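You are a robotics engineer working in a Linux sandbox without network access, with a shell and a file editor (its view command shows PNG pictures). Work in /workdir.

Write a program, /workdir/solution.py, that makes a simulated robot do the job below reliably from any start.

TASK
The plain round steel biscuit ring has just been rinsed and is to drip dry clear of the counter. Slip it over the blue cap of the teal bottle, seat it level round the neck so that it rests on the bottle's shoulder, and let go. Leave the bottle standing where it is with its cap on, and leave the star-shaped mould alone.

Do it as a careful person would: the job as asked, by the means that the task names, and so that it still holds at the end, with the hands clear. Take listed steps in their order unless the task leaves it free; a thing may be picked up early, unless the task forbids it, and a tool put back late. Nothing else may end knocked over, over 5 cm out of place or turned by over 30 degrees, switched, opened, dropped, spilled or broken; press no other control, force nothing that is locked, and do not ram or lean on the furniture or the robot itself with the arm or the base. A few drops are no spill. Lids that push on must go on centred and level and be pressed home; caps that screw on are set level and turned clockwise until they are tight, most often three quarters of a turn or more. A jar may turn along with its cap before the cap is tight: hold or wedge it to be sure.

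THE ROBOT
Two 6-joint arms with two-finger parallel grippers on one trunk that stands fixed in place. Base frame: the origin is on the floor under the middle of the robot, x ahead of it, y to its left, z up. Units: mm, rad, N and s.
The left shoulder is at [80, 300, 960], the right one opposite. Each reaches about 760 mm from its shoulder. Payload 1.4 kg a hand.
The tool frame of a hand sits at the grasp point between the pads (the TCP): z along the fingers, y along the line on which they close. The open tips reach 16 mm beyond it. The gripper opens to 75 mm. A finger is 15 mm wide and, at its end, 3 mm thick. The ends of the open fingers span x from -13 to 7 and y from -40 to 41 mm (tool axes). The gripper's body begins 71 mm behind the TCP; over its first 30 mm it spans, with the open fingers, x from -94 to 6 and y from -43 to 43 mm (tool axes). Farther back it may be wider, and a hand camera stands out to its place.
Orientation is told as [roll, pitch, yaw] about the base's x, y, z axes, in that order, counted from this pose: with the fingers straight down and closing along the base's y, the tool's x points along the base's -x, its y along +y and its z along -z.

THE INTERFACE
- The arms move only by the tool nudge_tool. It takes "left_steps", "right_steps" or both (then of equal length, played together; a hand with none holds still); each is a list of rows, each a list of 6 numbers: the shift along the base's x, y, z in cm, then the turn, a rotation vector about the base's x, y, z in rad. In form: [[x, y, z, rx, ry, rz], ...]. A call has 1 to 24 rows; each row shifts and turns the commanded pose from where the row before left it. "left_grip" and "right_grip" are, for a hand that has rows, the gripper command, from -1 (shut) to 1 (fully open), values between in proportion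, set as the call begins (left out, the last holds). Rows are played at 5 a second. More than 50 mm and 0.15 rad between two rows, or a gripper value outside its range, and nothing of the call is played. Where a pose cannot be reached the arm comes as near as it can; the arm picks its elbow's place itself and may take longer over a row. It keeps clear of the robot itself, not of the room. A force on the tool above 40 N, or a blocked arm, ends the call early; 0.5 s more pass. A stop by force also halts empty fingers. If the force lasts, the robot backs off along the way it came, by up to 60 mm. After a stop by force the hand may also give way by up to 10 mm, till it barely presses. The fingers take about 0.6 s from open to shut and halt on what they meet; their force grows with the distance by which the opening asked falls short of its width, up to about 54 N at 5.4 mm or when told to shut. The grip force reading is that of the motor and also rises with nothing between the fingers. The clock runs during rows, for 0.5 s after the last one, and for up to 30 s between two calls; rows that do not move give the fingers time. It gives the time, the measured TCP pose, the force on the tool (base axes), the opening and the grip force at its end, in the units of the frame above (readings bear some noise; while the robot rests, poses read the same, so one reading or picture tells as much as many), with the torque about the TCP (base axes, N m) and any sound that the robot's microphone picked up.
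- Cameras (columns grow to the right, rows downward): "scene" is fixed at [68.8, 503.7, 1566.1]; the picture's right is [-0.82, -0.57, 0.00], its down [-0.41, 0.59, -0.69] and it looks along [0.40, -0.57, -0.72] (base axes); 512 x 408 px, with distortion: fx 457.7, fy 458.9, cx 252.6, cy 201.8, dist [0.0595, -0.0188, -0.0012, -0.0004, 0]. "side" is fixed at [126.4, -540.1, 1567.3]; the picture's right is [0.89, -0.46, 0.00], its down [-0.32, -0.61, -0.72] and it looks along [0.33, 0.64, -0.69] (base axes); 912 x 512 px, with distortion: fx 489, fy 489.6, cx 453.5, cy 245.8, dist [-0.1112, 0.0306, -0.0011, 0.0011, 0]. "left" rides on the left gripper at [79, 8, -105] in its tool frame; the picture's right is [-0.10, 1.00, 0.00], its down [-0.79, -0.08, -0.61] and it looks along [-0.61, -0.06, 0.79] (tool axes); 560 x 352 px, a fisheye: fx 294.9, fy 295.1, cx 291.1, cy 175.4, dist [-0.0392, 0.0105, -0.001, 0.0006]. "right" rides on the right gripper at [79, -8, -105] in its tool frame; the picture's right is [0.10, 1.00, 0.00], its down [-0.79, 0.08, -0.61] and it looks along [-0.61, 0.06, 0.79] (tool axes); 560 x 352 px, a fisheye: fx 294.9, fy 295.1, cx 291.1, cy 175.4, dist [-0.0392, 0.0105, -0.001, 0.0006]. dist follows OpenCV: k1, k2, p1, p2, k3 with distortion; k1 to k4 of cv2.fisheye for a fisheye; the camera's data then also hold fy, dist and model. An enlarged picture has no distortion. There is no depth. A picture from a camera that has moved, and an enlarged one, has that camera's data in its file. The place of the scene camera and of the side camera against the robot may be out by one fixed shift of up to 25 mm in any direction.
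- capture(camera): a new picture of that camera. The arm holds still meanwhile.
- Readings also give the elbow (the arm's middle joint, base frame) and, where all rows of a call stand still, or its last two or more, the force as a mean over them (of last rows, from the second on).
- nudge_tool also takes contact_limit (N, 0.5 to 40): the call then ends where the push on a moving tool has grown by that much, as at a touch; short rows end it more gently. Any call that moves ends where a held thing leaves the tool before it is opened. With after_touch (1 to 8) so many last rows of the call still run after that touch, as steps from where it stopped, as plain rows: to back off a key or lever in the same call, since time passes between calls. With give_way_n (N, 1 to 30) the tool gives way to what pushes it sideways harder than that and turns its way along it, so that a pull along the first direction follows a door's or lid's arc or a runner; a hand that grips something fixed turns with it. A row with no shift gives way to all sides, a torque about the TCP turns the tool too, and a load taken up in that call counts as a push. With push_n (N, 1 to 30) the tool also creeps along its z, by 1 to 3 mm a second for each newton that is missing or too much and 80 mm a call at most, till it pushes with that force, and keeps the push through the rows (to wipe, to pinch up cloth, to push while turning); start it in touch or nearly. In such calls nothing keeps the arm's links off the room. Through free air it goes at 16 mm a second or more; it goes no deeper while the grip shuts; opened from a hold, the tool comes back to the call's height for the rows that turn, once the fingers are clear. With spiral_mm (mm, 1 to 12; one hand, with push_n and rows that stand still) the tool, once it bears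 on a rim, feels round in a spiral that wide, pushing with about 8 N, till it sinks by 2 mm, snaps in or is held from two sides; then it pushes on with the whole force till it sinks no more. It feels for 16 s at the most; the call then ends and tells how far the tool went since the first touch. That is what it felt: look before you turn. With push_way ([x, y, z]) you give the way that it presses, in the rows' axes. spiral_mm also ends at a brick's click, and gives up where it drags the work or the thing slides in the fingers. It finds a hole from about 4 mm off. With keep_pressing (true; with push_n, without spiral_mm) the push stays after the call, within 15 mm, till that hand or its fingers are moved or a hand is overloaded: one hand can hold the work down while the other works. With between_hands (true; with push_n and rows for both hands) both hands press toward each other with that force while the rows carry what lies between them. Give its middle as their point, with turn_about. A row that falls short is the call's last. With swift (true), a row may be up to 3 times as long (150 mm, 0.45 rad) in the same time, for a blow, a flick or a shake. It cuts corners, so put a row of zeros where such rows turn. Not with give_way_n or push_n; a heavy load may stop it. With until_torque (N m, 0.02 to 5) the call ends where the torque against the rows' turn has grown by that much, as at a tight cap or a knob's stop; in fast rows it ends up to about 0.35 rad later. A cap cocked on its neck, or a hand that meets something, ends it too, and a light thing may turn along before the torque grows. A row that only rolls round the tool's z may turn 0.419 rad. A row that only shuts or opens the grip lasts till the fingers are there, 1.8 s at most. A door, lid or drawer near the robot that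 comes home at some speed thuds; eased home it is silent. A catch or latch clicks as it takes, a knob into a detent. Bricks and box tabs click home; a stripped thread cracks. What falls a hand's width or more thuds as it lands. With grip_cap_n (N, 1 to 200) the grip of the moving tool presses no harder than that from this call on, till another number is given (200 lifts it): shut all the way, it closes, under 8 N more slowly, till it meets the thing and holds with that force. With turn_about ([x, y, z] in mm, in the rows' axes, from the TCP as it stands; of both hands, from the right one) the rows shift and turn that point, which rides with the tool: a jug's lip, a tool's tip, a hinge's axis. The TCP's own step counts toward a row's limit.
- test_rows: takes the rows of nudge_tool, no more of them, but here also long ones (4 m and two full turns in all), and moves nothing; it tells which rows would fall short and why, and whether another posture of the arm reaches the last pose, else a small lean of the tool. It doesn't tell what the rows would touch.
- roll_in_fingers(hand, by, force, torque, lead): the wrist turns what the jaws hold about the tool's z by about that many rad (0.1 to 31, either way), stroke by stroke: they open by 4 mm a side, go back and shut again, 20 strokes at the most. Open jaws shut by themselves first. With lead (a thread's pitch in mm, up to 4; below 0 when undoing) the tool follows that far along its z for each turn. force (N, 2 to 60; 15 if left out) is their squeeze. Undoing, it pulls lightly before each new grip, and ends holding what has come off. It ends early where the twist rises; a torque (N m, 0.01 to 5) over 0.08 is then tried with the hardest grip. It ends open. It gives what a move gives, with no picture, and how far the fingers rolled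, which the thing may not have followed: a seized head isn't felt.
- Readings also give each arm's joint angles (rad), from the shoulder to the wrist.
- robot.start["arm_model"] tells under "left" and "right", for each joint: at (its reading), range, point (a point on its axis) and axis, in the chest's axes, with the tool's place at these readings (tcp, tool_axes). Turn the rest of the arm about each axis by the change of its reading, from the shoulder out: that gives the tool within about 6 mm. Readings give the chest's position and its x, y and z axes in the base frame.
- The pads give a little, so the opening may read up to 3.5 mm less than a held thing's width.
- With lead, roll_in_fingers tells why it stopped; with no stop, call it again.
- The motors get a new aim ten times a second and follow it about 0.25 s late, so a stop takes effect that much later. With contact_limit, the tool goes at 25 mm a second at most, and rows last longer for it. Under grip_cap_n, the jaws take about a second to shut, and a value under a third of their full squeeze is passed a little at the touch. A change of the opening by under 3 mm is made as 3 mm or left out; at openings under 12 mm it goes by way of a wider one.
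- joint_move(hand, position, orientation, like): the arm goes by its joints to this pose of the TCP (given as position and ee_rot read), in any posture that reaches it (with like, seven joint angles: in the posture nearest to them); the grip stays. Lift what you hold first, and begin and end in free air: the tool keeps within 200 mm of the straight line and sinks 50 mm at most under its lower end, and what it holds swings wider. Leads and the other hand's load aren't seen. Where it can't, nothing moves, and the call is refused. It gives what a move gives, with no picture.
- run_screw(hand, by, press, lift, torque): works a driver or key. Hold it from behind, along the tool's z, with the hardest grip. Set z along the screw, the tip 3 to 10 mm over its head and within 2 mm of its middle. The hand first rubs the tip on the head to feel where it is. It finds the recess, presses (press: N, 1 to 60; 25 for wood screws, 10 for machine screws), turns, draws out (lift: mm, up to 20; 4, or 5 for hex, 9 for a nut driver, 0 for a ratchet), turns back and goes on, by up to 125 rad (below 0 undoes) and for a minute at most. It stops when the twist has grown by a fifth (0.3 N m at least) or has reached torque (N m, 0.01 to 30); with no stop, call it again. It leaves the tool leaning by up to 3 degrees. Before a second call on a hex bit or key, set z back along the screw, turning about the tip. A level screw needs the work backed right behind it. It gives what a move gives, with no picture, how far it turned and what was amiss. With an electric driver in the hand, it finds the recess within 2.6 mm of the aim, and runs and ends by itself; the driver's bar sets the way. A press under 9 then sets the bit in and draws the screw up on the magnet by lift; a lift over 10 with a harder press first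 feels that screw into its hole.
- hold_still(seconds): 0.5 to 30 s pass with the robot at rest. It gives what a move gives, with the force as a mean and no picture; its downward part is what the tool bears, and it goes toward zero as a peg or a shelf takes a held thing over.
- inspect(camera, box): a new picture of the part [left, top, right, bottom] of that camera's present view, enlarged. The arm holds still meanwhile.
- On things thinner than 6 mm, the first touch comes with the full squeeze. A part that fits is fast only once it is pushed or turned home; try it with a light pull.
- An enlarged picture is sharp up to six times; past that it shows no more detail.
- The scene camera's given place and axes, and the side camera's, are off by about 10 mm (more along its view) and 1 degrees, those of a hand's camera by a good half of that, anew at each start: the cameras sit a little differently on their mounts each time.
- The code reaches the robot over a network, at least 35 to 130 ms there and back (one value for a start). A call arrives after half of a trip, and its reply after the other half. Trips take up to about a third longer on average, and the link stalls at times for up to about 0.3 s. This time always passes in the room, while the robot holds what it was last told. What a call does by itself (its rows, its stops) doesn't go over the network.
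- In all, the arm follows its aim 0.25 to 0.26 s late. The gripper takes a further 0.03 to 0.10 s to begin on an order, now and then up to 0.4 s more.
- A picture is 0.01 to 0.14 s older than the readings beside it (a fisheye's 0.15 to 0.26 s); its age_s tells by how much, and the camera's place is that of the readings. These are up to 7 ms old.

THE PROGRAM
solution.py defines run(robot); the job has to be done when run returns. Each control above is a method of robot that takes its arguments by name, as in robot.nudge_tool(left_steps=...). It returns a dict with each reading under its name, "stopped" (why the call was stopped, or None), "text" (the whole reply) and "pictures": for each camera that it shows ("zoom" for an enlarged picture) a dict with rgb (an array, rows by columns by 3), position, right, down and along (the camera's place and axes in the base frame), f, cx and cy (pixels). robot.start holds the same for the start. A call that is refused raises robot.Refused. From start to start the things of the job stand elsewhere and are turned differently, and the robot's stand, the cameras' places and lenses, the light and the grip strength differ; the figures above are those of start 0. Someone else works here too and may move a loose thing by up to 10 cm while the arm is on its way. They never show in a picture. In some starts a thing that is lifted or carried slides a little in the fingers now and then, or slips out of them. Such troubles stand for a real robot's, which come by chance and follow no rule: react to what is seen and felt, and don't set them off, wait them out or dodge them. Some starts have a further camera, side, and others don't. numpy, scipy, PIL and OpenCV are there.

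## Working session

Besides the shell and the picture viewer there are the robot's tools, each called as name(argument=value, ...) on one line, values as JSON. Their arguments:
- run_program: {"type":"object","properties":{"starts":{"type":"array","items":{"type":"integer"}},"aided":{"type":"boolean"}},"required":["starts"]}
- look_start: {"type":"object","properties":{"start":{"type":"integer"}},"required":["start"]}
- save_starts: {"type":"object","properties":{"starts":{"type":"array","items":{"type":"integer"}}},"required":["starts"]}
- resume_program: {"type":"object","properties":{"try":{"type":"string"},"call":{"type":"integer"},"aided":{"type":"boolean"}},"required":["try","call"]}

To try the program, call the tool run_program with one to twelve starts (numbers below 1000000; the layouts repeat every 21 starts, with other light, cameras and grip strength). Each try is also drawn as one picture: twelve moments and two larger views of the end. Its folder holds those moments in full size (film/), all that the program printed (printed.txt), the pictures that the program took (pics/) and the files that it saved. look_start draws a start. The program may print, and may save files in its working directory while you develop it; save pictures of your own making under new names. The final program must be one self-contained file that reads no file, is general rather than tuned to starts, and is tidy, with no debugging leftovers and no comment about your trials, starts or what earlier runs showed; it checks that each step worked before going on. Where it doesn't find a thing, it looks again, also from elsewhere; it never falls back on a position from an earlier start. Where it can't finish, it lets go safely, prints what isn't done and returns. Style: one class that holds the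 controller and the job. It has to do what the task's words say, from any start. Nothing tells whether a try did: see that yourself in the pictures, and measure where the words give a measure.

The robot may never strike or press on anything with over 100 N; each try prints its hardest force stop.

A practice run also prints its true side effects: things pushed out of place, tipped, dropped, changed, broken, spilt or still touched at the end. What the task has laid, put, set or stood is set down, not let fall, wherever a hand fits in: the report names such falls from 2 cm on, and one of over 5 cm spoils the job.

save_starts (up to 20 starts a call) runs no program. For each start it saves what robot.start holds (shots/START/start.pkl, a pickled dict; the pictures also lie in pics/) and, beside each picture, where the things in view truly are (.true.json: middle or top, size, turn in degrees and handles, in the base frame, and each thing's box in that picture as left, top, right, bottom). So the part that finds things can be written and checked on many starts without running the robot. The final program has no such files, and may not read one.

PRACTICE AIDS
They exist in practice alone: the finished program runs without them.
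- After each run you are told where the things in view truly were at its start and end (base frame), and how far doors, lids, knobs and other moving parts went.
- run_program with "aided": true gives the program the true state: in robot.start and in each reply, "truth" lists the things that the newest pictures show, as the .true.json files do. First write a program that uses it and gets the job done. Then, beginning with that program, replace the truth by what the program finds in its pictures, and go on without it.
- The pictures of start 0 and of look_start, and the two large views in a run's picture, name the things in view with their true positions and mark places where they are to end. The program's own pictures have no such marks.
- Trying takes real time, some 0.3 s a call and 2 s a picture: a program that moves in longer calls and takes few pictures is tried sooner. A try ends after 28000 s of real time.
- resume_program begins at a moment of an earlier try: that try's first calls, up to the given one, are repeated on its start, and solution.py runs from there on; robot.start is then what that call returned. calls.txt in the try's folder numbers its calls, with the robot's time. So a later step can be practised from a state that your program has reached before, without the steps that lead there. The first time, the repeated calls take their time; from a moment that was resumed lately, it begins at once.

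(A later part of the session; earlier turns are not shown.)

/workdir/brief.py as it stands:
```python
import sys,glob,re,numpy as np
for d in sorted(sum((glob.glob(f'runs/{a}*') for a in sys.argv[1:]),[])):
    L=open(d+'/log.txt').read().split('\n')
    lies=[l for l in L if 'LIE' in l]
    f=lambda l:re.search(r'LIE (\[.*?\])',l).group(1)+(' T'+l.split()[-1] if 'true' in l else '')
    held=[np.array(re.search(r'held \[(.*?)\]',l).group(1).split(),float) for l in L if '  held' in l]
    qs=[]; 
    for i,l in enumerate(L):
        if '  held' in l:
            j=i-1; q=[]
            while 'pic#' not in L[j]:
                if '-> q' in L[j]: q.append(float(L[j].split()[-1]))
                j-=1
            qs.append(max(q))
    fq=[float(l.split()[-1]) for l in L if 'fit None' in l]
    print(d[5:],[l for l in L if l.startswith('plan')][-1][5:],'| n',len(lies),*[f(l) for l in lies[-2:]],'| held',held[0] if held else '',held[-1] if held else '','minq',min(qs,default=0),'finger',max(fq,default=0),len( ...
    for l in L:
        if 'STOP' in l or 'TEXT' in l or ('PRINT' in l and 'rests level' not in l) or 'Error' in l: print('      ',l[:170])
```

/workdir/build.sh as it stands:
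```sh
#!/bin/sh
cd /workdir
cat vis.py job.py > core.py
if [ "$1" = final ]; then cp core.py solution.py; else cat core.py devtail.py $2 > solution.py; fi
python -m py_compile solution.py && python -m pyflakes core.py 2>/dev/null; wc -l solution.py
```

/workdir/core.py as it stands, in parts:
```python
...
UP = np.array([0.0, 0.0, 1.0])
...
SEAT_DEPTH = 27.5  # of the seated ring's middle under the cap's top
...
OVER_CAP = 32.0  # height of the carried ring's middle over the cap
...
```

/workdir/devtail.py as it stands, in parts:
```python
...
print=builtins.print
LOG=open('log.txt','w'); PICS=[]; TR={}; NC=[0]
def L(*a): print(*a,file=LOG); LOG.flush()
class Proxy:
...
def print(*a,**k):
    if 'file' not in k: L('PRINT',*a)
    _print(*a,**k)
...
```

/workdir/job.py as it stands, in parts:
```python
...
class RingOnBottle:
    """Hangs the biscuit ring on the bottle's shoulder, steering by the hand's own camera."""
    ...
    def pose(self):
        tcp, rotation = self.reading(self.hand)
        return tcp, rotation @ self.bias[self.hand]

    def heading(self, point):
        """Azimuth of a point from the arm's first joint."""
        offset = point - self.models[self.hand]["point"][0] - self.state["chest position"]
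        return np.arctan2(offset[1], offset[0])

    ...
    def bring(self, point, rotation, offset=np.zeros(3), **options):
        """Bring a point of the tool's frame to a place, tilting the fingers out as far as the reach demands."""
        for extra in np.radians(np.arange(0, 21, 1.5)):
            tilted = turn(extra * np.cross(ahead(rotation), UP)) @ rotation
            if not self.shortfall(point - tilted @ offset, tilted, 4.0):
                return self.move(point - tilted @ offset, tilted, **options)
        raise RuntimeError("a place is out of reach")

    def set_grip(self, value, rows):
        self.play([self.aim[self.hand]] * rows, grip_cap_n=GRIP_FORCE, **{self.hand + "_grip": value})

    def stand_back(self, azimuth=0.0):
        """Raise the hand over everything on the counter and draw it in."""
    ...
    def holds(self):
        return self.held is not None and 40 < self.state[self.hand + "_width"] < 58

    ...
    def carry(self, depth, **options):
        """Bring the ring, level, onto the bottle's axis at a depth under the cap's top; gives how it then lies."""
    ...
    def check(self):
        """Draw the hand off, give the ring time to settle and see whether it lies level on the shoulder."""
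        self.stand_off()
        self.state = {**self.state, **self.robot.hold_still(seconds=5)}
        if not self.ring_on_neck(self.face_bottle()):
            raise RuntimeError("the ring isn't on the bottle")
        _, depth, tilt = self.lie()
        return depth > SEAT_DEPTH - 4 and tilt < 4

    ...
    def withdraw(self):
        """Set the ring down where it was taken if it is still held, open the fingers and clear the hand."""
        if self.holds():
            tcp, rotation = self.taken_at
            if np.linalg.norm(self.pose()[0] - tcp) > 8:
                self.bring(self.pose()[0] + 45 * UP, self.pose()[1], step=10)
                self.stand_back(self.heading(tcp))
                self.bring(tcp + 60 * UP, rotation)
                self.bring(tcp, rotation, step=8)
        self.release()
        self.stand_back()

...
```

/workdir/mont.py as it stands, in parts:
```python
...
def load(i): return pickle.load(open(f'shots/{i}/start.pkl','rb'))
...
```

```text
truly, at the end (base frame, mm): round biscuit mould middle [531.0, 119.0, 992.0], turned -93.0 degrees; hand gel bottle middle [531.0, 119.0, 958.0], turned -90.0 degrees; lid middle [531.0, 119.0, 1011.0], turned -90.0 degrees; fried pastel middle [582.0, 292.0, 916.0], turned -85.0 degrees; coin middle [550.0, -250.0, 901.0], turned -90.0 degrees; fried pastel middle [579.0, 400.0, 916.0], turned -87.0 degrees; pastel tray middle [580.0, 400.0, 907.0], turned -90.0 degrees; debit card middle [520.0, -100.0, 900.0], turned -78.0 degrees; fried pastel middle [580.0, 509.0, 916.0], turned -88.0 degrees; star biscuit mould middle [630.0, -143.0, 909.0], turned -90.0 degrees; terminal confirm key middle [707.0, -248.0, 931.0], slid to -0.0 (shut 0.0, open 4.0); terminal zero key middle [707.0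, -220.0, 931.0], slid to -0.0 (shut 0.0, open 4.0); terminal clear key middle [707.0, -192.0, 931.0], slid to -0.0 (shut 0.0, open 4.0); cash drawer middle [646.0, -550.0, 941.0], slid to 0.0 (shut 0.0, open 272.0); terminal nine key middle [732.0, -248.0, 931.0], slid to -0.0 (shut 0.0, open 4.0); terminal eight key middle [732.0, -220.0, 931.0], slid to -0.0 (shut 0.0, open 4.0)
truly, parts that move: terminal confirm key slides from 0 (shut) to 4 (open) mm: -0 at the start, -0 to -0 on the way, -0 at the end; terminal zero key slides from 0 (shut) to 4 (open) mm: -0 at the start, -0 to -0 on the way, -0 at the end; terminal clear key slides from 0 (shut) to 4 (open) mm: -0 at the start, -0 to -0 on the way, -0 at the end; cash drawer slides from 0 (shut) to 272 (open) mm: 0 at the start, 0 to 0 on the way, 0 at the end; terminal nine key slides from 0 (shut) to 4 (open) mm: -0 at the start, -0 to -0 on the way, -0 at the end; terminal eight key slides from 0 (shut) to 4 (open) mm: -0 at the start, -0 to -0 on the way, -0 at the end; terminal seven key slides from 0 (shut) to 4 (open) mm: -0 at the start, -0 to -0 on the way, -0 at the end; terminal four key slides from 0 (shut) to 4 (open) mm: -0 at the start, -0 to -0 on the way, -0 at the end
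The ring rests level on the bottle's shoulder.

start 104: the program ran to its end; ended at 61 s after 41 calls; force stops 0; side effects: none; picture: runs/017_start104/film.png
truly, at the start (base frame, mm): round biscuit mould middle [590.0, -10.0, 909.0], turned -90.0 degrees; hand gel bottle middle [530.0, 120.0, 958.0], turned -90.0 degrees; coin middle [550.0, -250.0, 901.0], turned -90.0 degrees; fried pastel middle [582.0, 292.0, 916.0], turned -85.0 degrees; pastel tray middle [580.0, 400.0, 907.0], turned -90.0 degrees; fried pastel middle [579.0, 400.0, 916.0], turned -87.0 degrees; debit card middle [520.0, -100.0, 900.0], turned -78.0 degrees; lid middle [530.0, 120.0, 1011.0], turned -90.0 degrees; fried pastel middle [580.0, 509.0, 916.0], turned -88.0 degrees; star biscuit mould middle [630.0, -143.0, 909.0], turned -90.0 degrees; terminal confirm key middle [707.0, -248.0, 931.0], slid to -0.0 (shut 0.0, open 4.0); terminal zero key middle [707.0, -220.0, 931.0], slid to -0.0 (shut 0.0, open 4.0); terminal clear key middle [707.0, -192.0, 931.0], slid to -0.0 (shut 0.0, open 4.0); cash drawer middle [646.0, -550.0, 941.0], slid to 0.0 (shut 0.0, open 272.0); terminal nine key middle [732.0, -248.0, 931.0], slid to -0.0 (shut 0.0, open 4.0); terminal eight key middle [732.0, -220.0, 931.0], slid to -0.0 (shut 0.0, open 4.0)
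truly, at the end (base frame, mm): round biscuit mould middle [531.0, 119.0, 992.0], turned -93.0 degrees; hand gel bottle middle [531.0, 120.0, 958.0], turned -90.0 degrees; lid middle [531.0, 120.0, 1011.0], turned -90.0 degrees; fried pastel middle [582.0, 292.0, 916.0], turned -85.0 degrees; coin middle [550.0, -250.0, 901.0], turned -90.0 degrees; fried pastel middle [579.0, 400.0, 916.0], turned -87.0 degrees; pastel tray middle [580.0, 400.0, 907.0], turned -90.0 degrees; debit card middle [520.0, -100.0, 900.0], turned -78.0 degrees; fried pastel middle [580.0, 509.0, 916.0], turned -88.0 degrees; star biscuit mould middle [630.0, -143.0, 909.0], turned -90.0 degrees; terminal confirm key middle [707.0, -248.0, 931.0], slid to -0.0 (shut 0.0, open 4.0); terminal zero key middle [707.0, -220.0, 931.0], slid to -0.0 (shut 0.0, open 4.0); terminal clear key middle [707.0, -192.0, 931.0], slid to -0.0 (shut 0.0, open 4.0); cash drawer middle [646.0, -550.0, 941.0], slid to 0.0 (shut 0.0, open 272.0); terminal nine key middle [732.0, -248.0, 931.0], slid to -0.0 (shut 0.0, open 4.0); terminal eight key middle [732.0, -220.0, 931.0], slid to -0.0 (shut 0.0, open 4.0)
truly, parts that move: terminal confirm key slides from 0 (shut) to 4 (open) mm: -0 at the start, -0 to -0 on the way, -0 at the end; terminal zero key slides from 0 (shut) to 4 (open) mm: -0 at the start, -0 to -0 on the way, -0 at the end; terminal clear key slides from 0 (shut) to 4 (open) mm: -0 at the start, -0 to -0 on the way, -0 at the end; cash drawer slides from 0 (shut) to 272 (open) mm: 0 at the start, 0 to 0 on the way, 0 at the end; terminal nine key slides from 0 (shut) to 4 (open) mm: -0 at the start, -0 to -0 on the way, -0 at the end; terminal eight key slides from 0 (shut) to 4 (open)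 mm: -0 at the start, -0 to -0 on the way, -0 at the end; terminal seven key slides from 0 (shut) to 4 (open) mm: -0 at the start, -0 to -0 on the way, -0 at the end; terminal four key slides from 0 (shut) to 4 (open) mm: -0 at the start, -0 to -0 on the way, -0 at the end
The ring rests level on the bottle's shoulder.

start 105: the program ran to its end; ended at 58 s after 36 calls; force stops 0; side effects: none; picture: runs/017_start105/film.png
truly, at the start (base frame, mm): round biscuit mould middle [590.0, -10.0, 909.0], turned -90.0 degrees; hand gel bottle middle [530.0, 120.0, 958.0], turned -90.0 degrees; coin middle [550.0, -250.0, 901.0], turned -90.0 degrees; fried pastel middle [582.0, 292.0, 916.0], turned -85.0 degrees; pastel tray middle [580.0, 400.0, 907.0], turned -90.0 degrees; fried pastel middle [579.0, 400.0, 916.0], turned -87.0 degrees; debit card middle [520.0, -100.0, 900.0], turned -78.0 degrees; lid middle [530.0, 120.0, 1011.0], turned -90.0 degrees; fried pastel middle [580.0, 509.0, 916.0], turned -88.0 degrees; star biscuit mould middle [630.0, -143.0, 909.0], turned -90.0 degrees; terminal confirm key middle [707.0, -248.0, 931.0], slid to -0.0 (shut 0.0, open 4.0); terminal zero key middle [707.0, -220.0, 931.0], slid to -0.0 (shut 0.0, open 4.0); terminal clear key middle [707.0, -192.0, 931.0], slid to -0.0 (shut 0.0, open 4.0); cash drawer middle [646.0, -550.0, 941.0], slid to 0.0 (shut 0.0, open 272.0); terminal nine key middle [732.0, -248.0, 931.0], slid to -0.0 (shut 0.0, open 4.0); terminal eight key middle [732.0, -220.0, 931.0], slid to -0.0 (shut 0.0, open 4.0)
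truly, at the end (base frame, mm): round biscuit mould middle [532.0, 119.0, 992.0], turned -92.0 degrees; hand gel bottle middle [532.0, 119.0, 958.0], turned -90.0 degrees; lid middle [532.0, 119.0, 1011.0], turned -90.0 degrees; coin middle [550.0, -250.0, 901.0], turned -90.0 degrees; fried pastel middle [582.0, 292.0, 916.0], turned -85.0 degrees; fried pastel middle [579.0, 400.0, 916.0], turned -87.0 degrees; pastel tray middle [580.0, 400.0, 907.0], turned -90.0 degrees; debit card middle [520.0, -100.0, 900.0], turned -78.0 degrees; fried pastel middle [580.0, 509.0, 916.0], turned -88.0 degrees; star biscuit mould middle [630.0, -143.0, 909.0], turned -90.0 degrees; terminal confirm key middle [707.0, -248.0, 931.0], slid to -0.0 (shut 0.0, open 4.0); terminal zero key middle [707.0, -220.0, 931.0], slid to -0.0 (shut 0.0, open 4.0); terminal clear key middle [707.0, -192.0, 931.0], slid to -0.0 (shut 0.0, open 4.0); cash drawer middle [646.0, -550.0, 941.0], slid to 0.0 (shut 0.0, open 272.0); terminal nine key middle [732.0, -248.0, 931.0], slid to -0.0 (shut 0.0, open 4.0); terminal eight key middle [732.0, -220.0, 931.0], slid to -0.0 (shut 0.0, open 4.0)
truly, parts that move: terminal confirm key slides from 0 (shut) to 4 (open) mm: -0 at the start, -0 to -0 on the way, -0 at the end; terminal zero key slides from 0 (shut) to 4 (open) mm: -0 at the start, -0 to -0 on the way, -0 at the end; terminal clear key slides from 0 (shut) to 4 (open) mm: -0 at the start, -0 to -0 on the way, -0 at the end; cash drawer slides from 0 (shut) to 272 (open) mm: 0 at the start, 0 to 0 on the way, 0 at the end; terminal nine key slides from 0 (shut) to 4 (open) mm: -0 at the start, -0 to -0 on the way, -0 at the end; terminal eight key slides from 0 (shut) to 4 (open)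 mm: -0 at the start, -0 to -0 on the way, -0 at the end; terminal seven key slides from 0 (shut) to 4 (open) mm: -0 at the start, -0 to -0 on the way, -0 at the end; terminal four key slides from 0 (shut) to 4 (open) mm: -0 at the start, -0 to -0 on the way, -0 at the end
The ring rests level on the bottle's shoulder.

start 106: the program ran to its end; ended at 50 s after 33 calls; force stops 0; side effects: none; picture: runs/017_start106/film.png
truly, at the start (base frame, mm): round biscuit mould middle [590.0, 40.0, 909.0], turned -90.0 degrees; hand gel bottle middle [530.0, 170.0, 958.0], turned -90.0 degrees; coin middle [550.0, -200.0, 901.0], turned -90.0 degrees; fried pastel middle [582.0, 342.0, 916.0], turned -85.0 degrees; lid middle [530.0, 170.0, 1011.0], turned -90.0 degrees; pastel tray middle [580.0, 450.0, 907.0], turned -90.0 degrees; fried pastel middle [579.0, 450.0, 916.0], turned -87.0 degrees; debit card middle [520.0, -50.0, 900.0], turned -78.0 degrees; fried pastel middle [580.0, 559.0, 916.0], turned -88.0 degrees; star biscuit mould middle [630.0, -93.0, 909.0], turned -90.0 degrees; cash drawer middle [646.0, -500.0, 941.0], slid to 0.0 (shut 0.0, open 272.0); terminal confirm key middle [707.0, -198.0, 931.0], slid to -0.0 (shut 0.0, open 4.0); till zero key middle [630.0, -512.0, 1045.0], slid to -0.0 (shut 0.0, open 4.0); terminal zero key middle [707.0, -170.0, 931.0], slid to -0.0 (shut 0.0, open 4.0); till one key middle [662.0, -480.0, 1045.0], slid to -0.0 (shut 0.0, open 4.0); terminal clear key middle [707.0, -142.0, 931.0], slid to -0.0 (shut 0.0, open 4.0)
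truly, at the end (base frame, mm): round biscuit mould middle [530.0, 170.0, 992.0], turned -79.0 degrees; hand gel bottle middle [530.0, 170.0, 958.0], turned -90.0 degrees; lid middle [530.0, 170.0, 1011.0], turned -90.0 degrees; fried pastel middle [582.0, 342.0, 916.0], turned -85.0 degrees; coin middle [550.0, -200.0, 901.0], turned -90.0 degrees; fried pastel middle [579.0, 450.0, 916.0], turned -87.0 degrees; pastel tray middle [580.0, 450.0, 907.0], turned -90.0 degrees; debit card middle [520.0, -50.0, 900.0], turned -78.0 degrees; fried pastel middle [580.0, 559.0, 916.0], turned -88.0 degrees; star biscuit mould middle [630.0, -93.0, 909.0], turned -90.0 degrees; cash drawer middle [646.0, -500.0, 941.0], slid to 0.0 (shut 0.0, open 272.0); terminal confirm key middle [707.0, -198.0, 931.0], slid to -0.0 (shut 0.0, open 4.0); till zero key middle [630.0, -512.0, 1045.0], slid to -0.0 (shut 0.0, open 4.0); terminal zero key middle [707.0, -170.0, 931.0], slid to -0.0 (shut 0.0, open 4.0); till one key middle [662.0, -480.0, 1045.0], slid to -0.0 (shut 0.0, open 4.0); terminal clear key middle [707.0, -142.0, 931.0], slid to -0.0 (shut 0.0, open 4.0)
truly, parts that move: cash drawer slides from 0 (shut) to 272 (open) mm: 0 at the start, 0 to 0 on the way, 0 at the end; terminal confirm key slides from 0 (shut) to 4 (open) mm: -0 at the start, -0 to -0 on the way, -0 at the end; till zero key slides from 0 (shut) to 4 (open) mm: -0 at the start, -0 to -0 on the way, -0 at the end; terminal zero key slides from 0 (shut) to 4 (open) mm: -0 at the start, -0 to -0 on the way, -0 at the end; till one key slides from 0 (shut) to 4 (open) mm: -0 at the start, -0 to -0 on the way, -0 at the end; terminal clear key slides from 0 (shut) to 4 (open) mm: -0 at the start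, -0 to -0 on the way, -0 at the end; terminal nine key slides from 0 (shut) to 4 (open) mm: -0 at the start, -0 to -0 on the way, -0 at the end; terminal seven key slides from 0 (shut) to 4 (open) mm: -0 at the start, -0 to -0 on the way, -0 at the end
The ring rests level on the bottle's shoulder.

start 107: the program ran to its end; ended at 62 s after 39 calls; force stops 0; side effects: none; picture: runs/017_start107/film.png
truly, at the start (base frame, mm): round biscuit mould middle [590.0, -10.0, 909.0], turned -90.0 degrees; hand gel bottle middle [530.0, 120.0, 958.0], turned -90.0 degrees; coin middle [550.0, -250.0, 901.0], turned -90.0 degrees; fried pastel middle [582.0, 292.0, 916.0], turned -85.0 degrees; debit card middle [520.0, -100.0, 900.0], turned -78.0 degrees; pastel tray middle [580.0, 400.0, 907.0], turned -90.0 degrees; fried pastel middle [579.0, 400.0, 916.0], turned -87.0 degrees; lid middle [530.0, 120.0, 1011.0], turned -90.0 degrees; fried pastel middle [580.0, 509.0, 916.0], turned -88.0 degrees; star biscuit mould middle [630.0, -143.0, 909.0], turned -90.0 degrees; terminal confirm key middle [707.0, -248.0, 931.0], slid to -0.0 (shut 0.0, open 4.0); terminal zero key middle [707.0, -220.0, 931.0], slid to -0.0 (shut 0.0, open 4.0); terminal clear key middle [707.0, -192.0, 931.0], slid to -0.0 (shut 0.0, open 4.0); cash drawer middle [646.0, -550.0, 941.0], slid to 0.0 (shut 0.0, open 272.0); terminal nine key middle [732.0, -248.0, 931.0], slid to -0.0 (shut 0.0, open 4.0); terminal eight key middle [732.0, -220.0, 931.0], slid to -0.0 (shut 0.0, open 4.0)
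truly, at the end (base frame, mm): round biscuit mould middle [530.0, 119.0, 992.0], turned -93.0 degrees; hand gel bottle middle [530.0, 120.0, 958.0], turned -90.0 degrees; lid middle [530.0, 120.0, 1011.0], turned -90.0 degrees; coin middle [550.0, -250.0, 901.0], turned -90.0 degrees; fried pastel middle [582.0, 292.0, 916.0], turned -85.0 degrees; fried pastel middle [579.0, 400.0, 916.0], turned -87.0 degrees; pastel tray middle [580.0, 400.0, 907.0], turned -90.0 degrees; debit card middle [520.0, -100.0, 900.0], turned -78.0 degrees; fried pastel middle [580.0, 509.0, 916.0], turned -88.0 degrees; star biscuit mould middle [630.0, -143.0, 909.0], turned -90.0 degrees; terminal confirm key middle [707.0, -248.0, 931.0], slid to -0.0 (shut 0.0, open 4.0); terminal zero key middle [707.0, -220.0, 931.0], slid to -0.0 (shut 0.0, open 4.0); terminal clear key middle [707.0, -192.0, 931.0], slid to -0.0 (shut 0.0, open 4.0); cash drawer middle [646.0, -550.0, 941.0], slid to 0.0 (shut 0.0, open 272.0); terminal nine key middle [732.0, -248.0, 931.0], slid to -0.0 (shut 0.0, open 4.0); terminal eight key middle [732.0, -220.0, 931.0], slid to -0.0 (shut 0.0, open 4.0)
truly, parts that move: terminal confirm key slides from 0 (shut) to 4 (open) mm: -0 at the start, -0 to -0 on the way, -0 at the end; terminal zero key slides from 0 (shut) to 4 (open) mm: -0 at the start, -0 to -0 on the way, -0 at the end; terminal clear key slides from 0 (shut) to 4 (open) mm: -0 at the start, -0 to -0 on the way, -0 at the end; cash drawer slides from 0 (shut) to 272 (open) mm: 0 at the start, 0 to 0 on the way, 0 at the end; terminal nine key slides from 0 (shut) to 4 (open) mm: -0 at the start, -0 to -0 on the way, -0 at the end; terminal eight key slides from 0 (shut) to 4 (open)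 mm: -0 at the start, -0 to -0 on the way, -0 at the end; terminal seven key slides from 0 (shut) to 4 (open) mm: -0 at the start, -0 to -0 on the way, -0 at the end; terminal four key slides from 0 (shut) to 4 (open) mm: -0 at the start, -0 to -0 on the way, -0 at the end
The ring rests level on the bottle's shoulder.

start 108: the program ran to its end; ended at 58 s after 36 calls; force stops 0; side effects: none; picture: runs/017_start108/film.png
truly, at the start (base frame, mm): round biscuit mould middle [640.0, -110.0, 909.0], turned -90.0 degrees; hand gel bottle middle [580.0, 20.0, 958.0], turned -90.0 degrees; debit card middle [570.0, -200.0, 900.0], turned -78.0 degrees; coin middle [600.0, -350.0, 901.0], turned -90.0 degrees; pastel tray middle [630.0, 300.0, 907.0], turned -90.0 degrees; fried pastel middle [629.0, 300.0, 916.0], turned -87.0 degrees; fried pastel middle [632.0, 192.0, 916.0], turned -85.0 degrees; fried pastel middle [630.0, 409.0, 916.0], turned -88.0 degrees; star biscuit mould middle [680.0, -243.0, 909.0], turned -90.0 degrees; lid middle [580.0, 20.0, 1011.0], turned -90.0 degrees; terminal clear key middle [757.0, -292.0, 931.0], slid to -0.0 (shut 0.0, open 4.0); terminal zero key middle [757.0, -320.0, 931.0], slid to -0.0 (shut 0.0, open 4.0); terminal confirm key middle [757.0, -348.0, 931.0], slid to -0.0 (shut 0.0, open 4.0); warm display switch middle [579.0, 630.0, 945.0], turned to 0.0 degrees (shut 0.0, open 60.0); terminal seven key middle [782.0, -292.0, 931.0], slid to -0.0 (shut 0.0, open 4.0); terminal eight key middle [782.0, -320.0, 931.0], slid to -0.0 (shut 0.0, open 4.0)
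truly, at the end (base frame, mm): round biscuit mould middle [581.0, 20.0, 992.0], turned -79.0 degrees; hand gel bottle middle [581.0, 20.0, 958.0], turned -90.0 degrees; pastel tray middle [630.0, 300.0, 907.0], turned -90.0 degrees; fried pastel middle [629.0, 300.0, 916.0], turned -87.0 degrees; fried pastel middle [632.0, 192.0, 916.0], turned -85.0 degrees; fried pastel middle [630.0, 409.0, 916.0], turned -88.0 degrees; debit card middle [570.0, -200.0, 900.0], turned -78.0 degrees; coin middle [600.0, -350.0, 901.0], turned -90.0 degrees; star biscuit mould middle [680.0, -243.0, 909.0], turned -90.0 degrees; lid middle [581.0, 20.0, 1011.0], turned -90.0 degrees; terminal clear key middle [757.0, -292.0, 931.0], slid to -0.0 (shut 0.0, open 4.0); terminal zero key middle [757.0, -320.0, 931.0], slid to -0.0 (shut 0.0, open 4.0); terminal confirm key middle [757.0, -348.0, 931.0], slid to -0.0 (shut 0.0, open 4.0); warm display switch middle [579.0, 630.0, 945.0], turned to 0.0 degrees (shut 0.0, open 60.0); terminal seven key middle [782.0, -292.0, 931.0], slid to -0.0 (shut 0.0, open 4.0); terminal eight key middle [782.0, -320.0, 931.0], slid to -0.0 (shut 0.0, open 4.0)
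truly, parts that move: terminal clear key slides from 0 (shut) to 4 (open) mm: -0 at the start, -0 to -0 on the way, -0 at the end; terminal zero key slides from 0 (shut) to 4 (open) mm: -0 at the start, -0 to -0 on the way, -0 at the end; terminal confirm key slides from 0 (shut) to 4 (open) mm: -0 at the start, -0 to -0 on the way, -0 at the end; warm display switch turns from 0 (shut) to 60 (open) degrees: 0 at the start, 0 to 0 on the way, 0 at the end; terminal seven key slides from 0 (shut) to 4 (open) mm: -0 at the start, -0 to -0 on the way, -0 at the end; terminal eight key slides from 0 (shut) to 4 (open) mm: -0 at the start, -0 to -0 on the way, -0 at the end; terminal four key slides from 0 (shut) to 4 (open) mm: -0 at the start, -0 to -0 on the way, -0 at the end
The ring rests level on the bottle's shoulder.

start 109: the program ran to its end; ended at 68 s after 45 calls; force stops 0; side effects: none; picture: runs/017_start109/film.png
truly, at the start (base frame, mm): round biscuit mould middle [590.0, -10.0, 909.0], turned -90.0 degrees; hand gel bottle middle [530.0, 120.0, 958.0], turned -90.0 degrees; coin middle [550.0, -250.0, 901.0], turned -90.0 degrees; fried pastel middle [582.0, 292.0, 916.0], turned -85.0 degrees; pastel tray middle [580.0, 400.0, 907.0], turned -90.0 degrees; fried pastel middle [579.0, 400.0, 916.0], turned -87.0 degrees; debit card middle [520.0, -100.0, 900.0], turned -78.0 degrees; lid middle [530.0, 120.0, 1011.0], turned -90.0 degrees; fried pastel middle [580.0, 509.0, 916.0], turned -88.0 degrees; star biscuit mould middle [630.0, -143.0, 909.0], turned -90.0 degrees; terminal confirm key middle [707.0, -248.0, 931.0], slid to -0.0 (shut 0.0, open 4.0); terminal zero key middle [707.0, -220.0, 931.0], slid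 to -0.0 (shut 0.0, open 4.0); terminal clear key middle [707.0, -192.0, 931.0], slid to -0.0 (shut 0.0, open 4.0); cash drawer middle [646.0, -550.0, 941.0], slid to 0.0 (shut 0.0, open 272.0); terminal nine key middle [732.0, -248.0, 931.0], slid to -0.0 (shut 0.0, open 4.0); terminal eight key middle [732.0, -220.0, 931.0], slid to -0.0 (shut 0.0, open 4.0)
truly, at the end (base frame, mm): round biscuit mould middle [531.0, 119.0, 992.0], turned -93.0 degrees; hand gel bottle middle [531.0, 120.0, 958.0], turned -90.0 degrees; lid middle [531.0, 120.0, 1011.0], turned -90.0 degrees; fried pastel middle [582.0, 292.0, 916.0], turned -85.0 degrees; coin middle [550.0, -250.0, 901.0], turned -90.0 degrees; fried pastel middle [579.0, 400.0, 916.0], turned -87.0 degrees; pastel tray middle [580.0, 400.0, 907.0], turned -90.0 degrees; debit card middle [520.0, -100.0, 900.0], turned -78.0 degrees; fried pastel middle [580.0, 509.0, 916.0], turned -88.0 degrees; till one key middle [662.0, -530.0, 1045.0], slid to -0.0 (shut 0.0, open 4.0); star biscuit mould middle [630.0, -143.0, 909.0], turned -90.0 degrees; till zero key middle [630.0, -562.0, 1045.0], slid to -0.0 (shut 0.0, open 4.0); terminal confirm key middle [707.0, -248.0, 931.0], slid to -0.0 (shut 0.0, open 4.0); terminal zero key middle [707.0, -220.0, 931.0], slid to -0.0 (shut 0.0, open 4.0); terminal clear key middle [707.0, -192.0, 931.0], slid to -0.0 (shut 0.0, open 4.0); till four key middle [694.0, -530.0, 1045.0], slid to -0.0 (shut 0.0, open 4.0)
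truly, parts that move: terminal confirm key slides from 0 (shut) to 4 (open) mm: -0 at the start, -0 to -0 on the way, -0 at the end; terminal zero key slides from 0 (shut) to 4 (open) mm: -0 at the start, -0 to -0 on the way, -0 at the end; terminal clear key slides from 0 (shut) to 4 (open) mm: -0 at the start, -0 to -0 on the way, -0 at the end; cash drawer slides from 0 (shut) to 272 (open) mm: 0 at the start, 0 to 0 on the way, 0 at the end; terminal nine key slides from 0 (shut) to 4 (open) mm: -0 at the start, -0 to -0 on the way, -0 at the end; terminal eight key slides from 0 (shut) to 4 (open) mm: -0 at the start, -0 to -0 on the way, -0 at the end; till zero key slides from 0 (shut) to 4 (open) mm: -0 at the start, -0 to -0 on the way, -0 at the end; till one key slides from 0 (shut) to 4 (open) mm: -0 at the start, -0 to -0 on the way, -0 at the end
The ring rests level on the bottle's shoulder.

start 110: the program ran to its end; ended at 57 s after 39 calls; force stops 0; side effects: none; picture: runs/017_start110/film.png
truly, at the start (base frame, mm): round biscuit mould middle [640.0, 140.0, 909.0], turned -90.0 degrees; hand gel bottle middle [580.0, 270.0, 958.0], turned -90.0 degrees; lid middle [580.0, 270.0, 1011.0], turned -90.0 degrees; fried pastel middle [632.0, 442.0, 916.0], turned -85.0 degrees; coin middle [600.0, -100.0, 901.0], turned -90.0 degrees; debit card middle [570.0, 50.0, 900.0], turned -78.0 degrees; cash drawer middle [696.0, -400.0, 941.0], slid to 0.0 (shut 0.0, open 272.0); pastel tray middle [630.0, 550.0, 907.0], turned -90.0 degrees; fried pastel middle [629.0, 550.0, 916.0], turned -87.0 degrees; till zero key middle [680.0, -412.0, 1045.0], slid to -0.0 (shut 0.0, open 4.0); till drawer key middle [605.0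, -550.0, 1020.0], turned to 0.0 degrees (shut 0.0, open 90.0); till one key middle [712.0, -380.0, 1045.0], slid to -0.0 (shut 0.0, open 4.0); till two key middle [712.0, -412.0, 1045.0], slid to -0.0 (shut 0.0, open 4.0); till three key middle [712.0, -444.0, 1045.0], slid to -0.0 (shut 0.0, open 4.0); till four key middle [744.0, -380.0, 1045.0], slid to -0.0 (shut 0.0, open 4.0); till five key middle [744.0, -412.0, 1045.0], slid to -0.0 (shut 0.0, open 4.0)
truly, at the end (base frame, mm): round biscuit mould middle [581.0, 270.0, 992.0], turned -79.0 degrees; hand gel bottle middle [580.0, 270.0, 958.0], turned -90.0 degrees; lid middle [580.0, 270.0, 1011.0], turned -90.0 degrees; coin middle [600.0, -100.0, 901.0], turned -90.0 degrees; cash drawer middle [696.0, -400.0, 941.0], slid to 0.0 (shut 0.0, open 272.0); fried pastel middle [632.0, 442.0, 916.0], turned -85.0 degrees; till zero key middle [680.0, -412.0, 1045.0], slid to -0.0 (shut 0.0, open 4.0); till drawer key middle [605.0, -550.0, 1020.0], turned to 0.0 degrees (shut 0.0, open 90.0); debit card middle [570.0, 50.0, 900.0], turned -78.0 degrees; till one key middle [712.0, -380.0, 1045.0], slid to -0.0 (shut 0.0, open 4.0); till two key middle [712.0, -412.0, 1045.0], slid to -0.0 (shut 0.0, open 4.0); fried pastel middle [629.0, 550.0, 916.0], turned -87.0 degrees; till three key middle [712.0, -444.0, 1045.0], slid to -0.0 (shut 0.0, open 4.0); pastel tray middle [630.0, 550.0, 907.0], turned -90.0 degrees; till four key middle [744.0, -380.0, 1045.0], slid to -0.0 (shut 0.0, open 4.0); till five key middle [744.0, -412.0, 1045.0], slid to -0.0 (shut 0.0, open 4.0)
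truly, parts that move: cash drawer slides from 0 (shut) to 272 (open) mm: 0 at the start, 0 to 0 on the way, 0 at the end; till zero key slides from 0 (shut) to 4 (open) mm: -0 at the start, -0 to -0 on the way, -0 at the end; till drawer key turns from 0 (shut) to 90 (open) degrees: 0 at the start, 0 to 0 on the way, 0 at the end; till one key slides from 0 (shut) to 4 (open) mm: -0 at the start, -0 to -0 on the way, -0 at the end; till two key slides from 0 (shut) to 4 (open) mm: -0 at the start, -0 to -0 on the way, -0 at the end; till three key slides from 0 (shut) to 4 (open) mm: -0 at the start, -0 to -0 on the way, -0 at the end; till four key slides from 0 (shut) to 4 (open) mm: -0 at the start, -0 to -0 on the way, -0 at the end; till five key slides from 0 (shut) to 4 (open) mm: -0 at the start, -0 to -0 on the way, -0 at the end
The ring rests level on the bottle's shoulder.

start 111: the program ran to its end; ended at 56 s after 36 calls; force stops 0; side effects: none; picture: runs/017_start111/film.png
truly, at the start (base frame, mm): round biscuit mould middle [590.0, -10.0, 909.0], turned -90.0 degrees; hand gel bottle middle [530.0, 120.0, 958.0], turned -90.0 degrees; coin middle [550.0, -250.0, 901.0], turned -90.0 degrees; fried pastel middle [582.0, 292.0, 916.0], turned -85.0 degrees; pastel tray middle [580.0, 400.0, 907.0], turned -90.0 degrees; debit card middle [520.0, -100.0, 900.0], turned -78.0 degrees; fried pastel middle [579.0, 400.0, 916.0], turned -87.0 degrees; lid middle [530.0, 120.0, 1011.0], turned -90.0 degrees; fried pastel middle [580.0, 509.0, 916.0], turned -88.0 degrees; star biscuit mould middle [630.0, -143.0, 909.0], turned -90.0 degrees; terminal confirm key middle [707.0, -248.0, 931.0], slid to -0.0 (shut 0.0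, open 4.0); terminal zero key middle [707.0, -220.0, 931.0], slid to -0.0 (shut 0.0, open 4.0); terminal clear key middle [707.0, -192.0, 931.0], slid to -0.0 (shut 0.0, open 4.0); cash drawer middle [646.0, -550.0, 941.0], slid to 0.0 (shut 0.0, open 272.0); terminal nine key middle [732.0, -248.0, 931.0], slid to -0.0 (shut 0.0, open 4.0); terminal eight key middle [732.0, -220.0, 931.0], slid to -0.0 (shut 0.0, open 4.0)
truly, at the end (base frame, mm): round biscuit mould middle [531.0, 120.0, 992.0], turned -91.0 degrees; hand gel bottle middle [531.0, 120.0, 958.0], turned -90.0 degrees; lid middle [531.0, 120.0, 1011.0], turned -90.0 degrees; fried pastel middle [582.0, 292.0, 916.0], turned -85.0 degrees; coin middle [550.0, -250.0, 901.0], turned -90.0 degrees; fried pastel middle [579.0, 400.0, 916.0], turned -87.0 degrees; pastel tray middle [580.0, 400.0, 907.0], turned -90.0 degrees; debit card middle [520.0, -100.0, 900.0], turned -78.0 degrees; fried pastel middle [580.0, 509.0, 916.0], turned -88.0 degrees; star biscuit mould middle [630.0, -143.0, 909.0], turned -90.0 degrees; terminal confirm key middle [707.0, -248.0, 931.0], slid to -0.0 (shut 0.0, open 4.0); terminal zero key middle [707.0, -220.0, 931.0], slid to -0.0 (shut 0.0, open 4.0); terminal clear key middle [707.0, -192.0, 931.0], slid to -0.0 (shut 0.0, open 4.0); cash drawer middle [646.0, -550.0, 941.0], slid to 0.0 (shut 0.0, open 272.0); terminal nine key middle [732.0, -248.0, 931.0], slid to -0.0 (shut 0.0, open 4.0); terminal eight key middle [732.0, -220.0, 931.0], slid to -0.0 (shut 0.0, open 4.0)
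truly, parts that move: terminal confirm key slides from 0 (shut) to 4 (open) mm: -0 at the start, -0 to -0 on the way, -0 at the end; terminal zero key slides from 0 (shut) to 4 (open) mm: -0 at the start, -0 to -0 on the way, -0 at the end; terminal clear key slides from 0 (shut) to 4 (open) mm: -0 at the start, -0 to -0 on the way, -0 at the end; cash drawer slides from 0 (shut) to 272 (open) mm: 0 at the start, 0 to 0 on the way, 0 at the end; terminal nine key slides from 0 (shut) to 4 (open) mm: -0 at the start, -0 to -0 on the way, -0 at the end; terminal eight key slides from 0 (shut) to 4 (open) mm: -0 at the start, -0 to -0 on the way, -0 at the end; terminal seven key slides from 0 (shut) to 4 (open) mm: -0 at the start, -0 to -0 on the way, -0 at the end; terminal four key slides from 0 (shut) to 4 (open) mm: -0 at the start, -0 to -0 on the way, -0 at the end
The ring rests level on the bottle's shoulder.
```

```bash
cd /workdir && python brief.py 017
```

```text
017_start100 right 49 0 True | n 4 [ 0.6 27.4  0.6] [ 1.8 27.2  1.5] | held [ 8.8  0.  -7.5] [ 9.2 -0.  -7.8] minq 0.68 finger 0.97 1 retakes 0
017_start101 left 41 12 True | n 4 [ 1.4 27.6  0.2] [ 1.9 27.2  1.4] | held [ 8.7  0.5 -5.9] [ 8.1  0.4 -5.9] minq 0.69 finger 0.87 6 retakes 0
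017_start102 left 38 12 True | n 4 [ 1.7 27.3  0.5] [ 1.4 27.1  0.8] | held [11.4  0.8 -7.4] [  9.6   0.9 -12.6] minq 0.69 finger 0.99 3 retakes 0
017_start103 left 38 12 True | n 7 [ 1.3 27.5  0.4] [ 2.  26.8  0.5] | held [ 8.4  0.4 -6.5] [ 9.5  0.6 -6.1] minq 0.62 finger 0.92 1 retakes 1
017_start104 left 38 12 True | n 4 [ 1.6 27.4  0.3] [ 1.9 26.8  1.5] | held [ 8.2  0.2 -7. ] [ 7.8  0.4 -6.7] minq 0.64 finger 0.95 1 retakes 0
017_start105 left 41 12 True | n 4 [ 2.3 27.3  0.3] [ 2.  26.9  2.1] | held [ 9.2  0.4 -6.2] [ 8.8  0.4 -5.8] minq 0.71 finger 0.93 3 retakes 0
017_start106 left 38 0 True | n 4 [ 0.7 27.7  0.1] [ 0.5 27.5  0.2] | held [11.   0.3 -6.4] [10.1 -0.1 -6.3] minq 0.68 finger 0.96 1 retakes 0
017_start107 left 41 12 True | n 4 [ 0.4 27.6  0.6] [ 0.9 27.3  1.5] | held [ 8.4  0.3 -6.3] [ 8.4  0.1 -5.9] minq 0.66 finger 0.97 4 retakes 0
017_start108 right 47 0 True | n 4 [ 0.2 27.5  0.6] [ 0.2 27.8  0.4] | held [10.3 -0.1 -8.1] [10.5 -0.1 -7.9] minq 0.79 finger 0.9 5 retakes 0
017_start109 left 41 12 True | n 4 [ 1.5 27.5  0.5] [ 1.7 26.8  1.6] | held [ 8.8  0.1 -5.7] [ 8.4  0.3 -5.8] minq 0.68 finger 0.93 7 retakes 0
017_start110 left 38 0 True | n 4 [ 0.8 27.6  0.3] [ 0.9 27.4  1.4] | held [  8.7   0.6 -11.2] [  8.7   0.3 -11.5] minq 0.71 finger 0.99 4 retakes 0
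017_start111 left 38 12 True | n 5 [ 1.3 27.3  0.3] [ 1.2 27.2  0.3] | held [ 7.7  0.5 -7. ] [  6.2   0.3 -12.4] minq 0.73 finger 0.92 2 retakes 0
```

View /workdir/runs/017_start103/film.png

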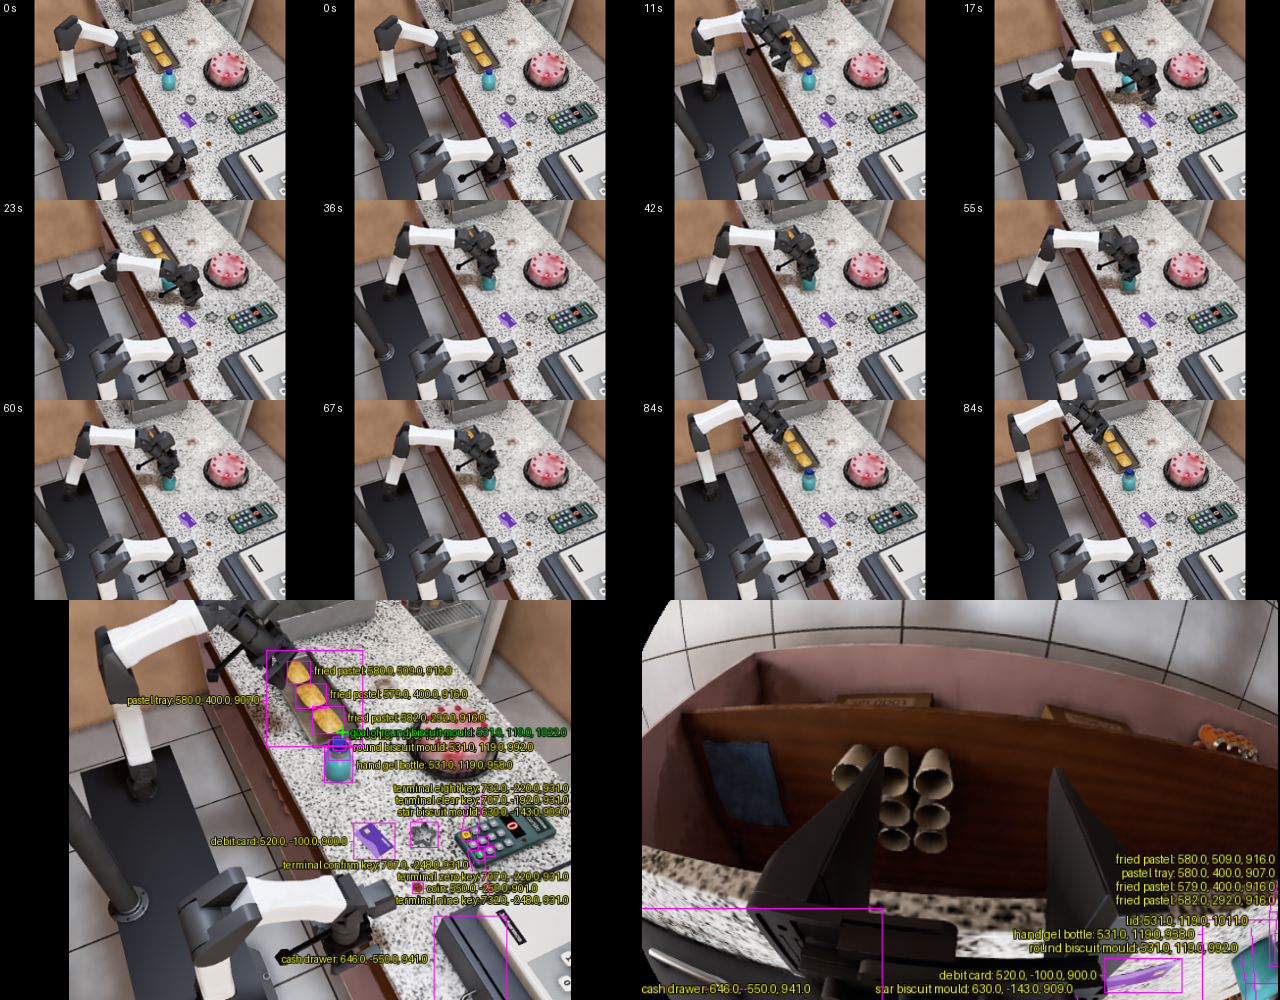

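```bash
cd /workdir && python - <<'EOF'
s=open('job.py').read()
s=s.replace('''    def set_grip(self, value, rows):''','''    def wait(self, seconds):
        self.state = {**self.state, **self.robot.hold_still(seconds=seconds)}

    def set_grip(self, value, rows):''')
s=s.replace('''        self.state = {**self.state, **self.robot.hold_still(seconds=5)}
''','''        self.wait(5)
''')
s=s.replace('''        if self.holds():
            tcp, rotation = self.taken_at
            if np.linalg.norm(self.pose()[0] - tcp) > 8:
                self.bring(self.pose()[0] + 45 * UP, self.pose()[1], step=10)
                self.stand_back(self.heading(tcp))
                self.bring(tcp + 60 * UP, rotation)
                self.bring(tcp, rotation, step=8)
''','''        self.wait(1)
        if self.holds() and np.linalg.norm(self.pose()[0] - self.taken_at[0]) > 8:
            tcp, rotation = self.taken_at
            self.bring(self.pose()[0] + 45 * UP, self.pose()[1], step=10)
            self.stand_back(self.heading(tcp))
            self.bring(tcp + 60 * UP, rotation)
            self.bring(tcp, rotation, step=8)
''')
open('job.py','w').write(s)
EOF
cat > exp3.py <<'EOF'

# emulated troubles; the mode is taken from a counter-free hash of the first picture
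import os,re,json
class Tester(RingOnBottle):
    mode=None; fired=False
    def drop(s):
        L('EMULATED DROP'); s.fired=True
        s.set_grip(0.7,2); s.set_grip(-1,3)
        raise RuntimeError('emulated slip')
    def pick(s):
        if not s.fired and s.mode[0]=='ring':
            s.fired=True; s.ring=s.ring+np.array(s.mode[1]); L('EMULATED ring offset')
        RingOnBottle.pick(s)
        if not s.fired and s.mode[0]=='drop':
            tcp,R=s.pose(); ring=tcp+R@s.held[0]
            goal=ring+s.mode[1]*(s.top+OVER_CAP*UP-ring)
            s.bring(goal,R,s.held[0]); s.drop()
        if not s.fired and s.mode[0]=='bottle':
            s.fired=True; s.top=s.top+np.array(s.mode[1]); L('EMULATED bottle offset')
    def seat(s):
        if not s.fired and s.mode[0]=='overcap': s.drop()
        if not s.fired and s.mode[0]=='putback':
            s.fired=True; s.carry(SEAT_DEPTH-8); raise RuntimeError('emulated failure')
        RingOnBottle.seat(s)
MODES=[('drop',0.0),('drop',0.45),('drop',0.65),('drop',0.8),('overcap',),('putback',),('ring',(-70,-70,0)),('ring',(0,-50,0)),('bottle',(0,100,0)),('bottle',(-100,0,0)),('bottle',(40,-80,0)),('drop',0.9)]
def run(robot):
    j=Tester(Proxy(robot))
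    k=int(np.asarray(robot.start['pictures']['scene']['rgb']).sum())
    j.mode=MODES[KEYS.get(tuple(np.round(robot.start['pictures']['scene']['position'],0)),k%len(MODES))]
    print('mode',j.mode)
    try: j.run()
    except Exception: L(traceback.format_exc()); print(traceback.format_exc()[-300:])
    finally: pickle.dump(PICS,open('pics.pkl','wb')); L('end',j.state['clock'],NC[0]); LOG.close()
EOF
python - <<'EOF'
import pickle,numpy as np
K={}
for i,n in enumerate(range(21,33)):
    s=pickle.load(open(f'/workdir/shots/{n}/start.pkl','rb'))
    K[tuple(float(x) for x in np.round(s['pictures']['scene']['position'],0))]=i
print(len(K))
open('/workdir/exp3.py','a').write(f'KEYS={K}\n')
EOF
./build.sh dev exp3.py
```

```text
12
920 solution.py
```

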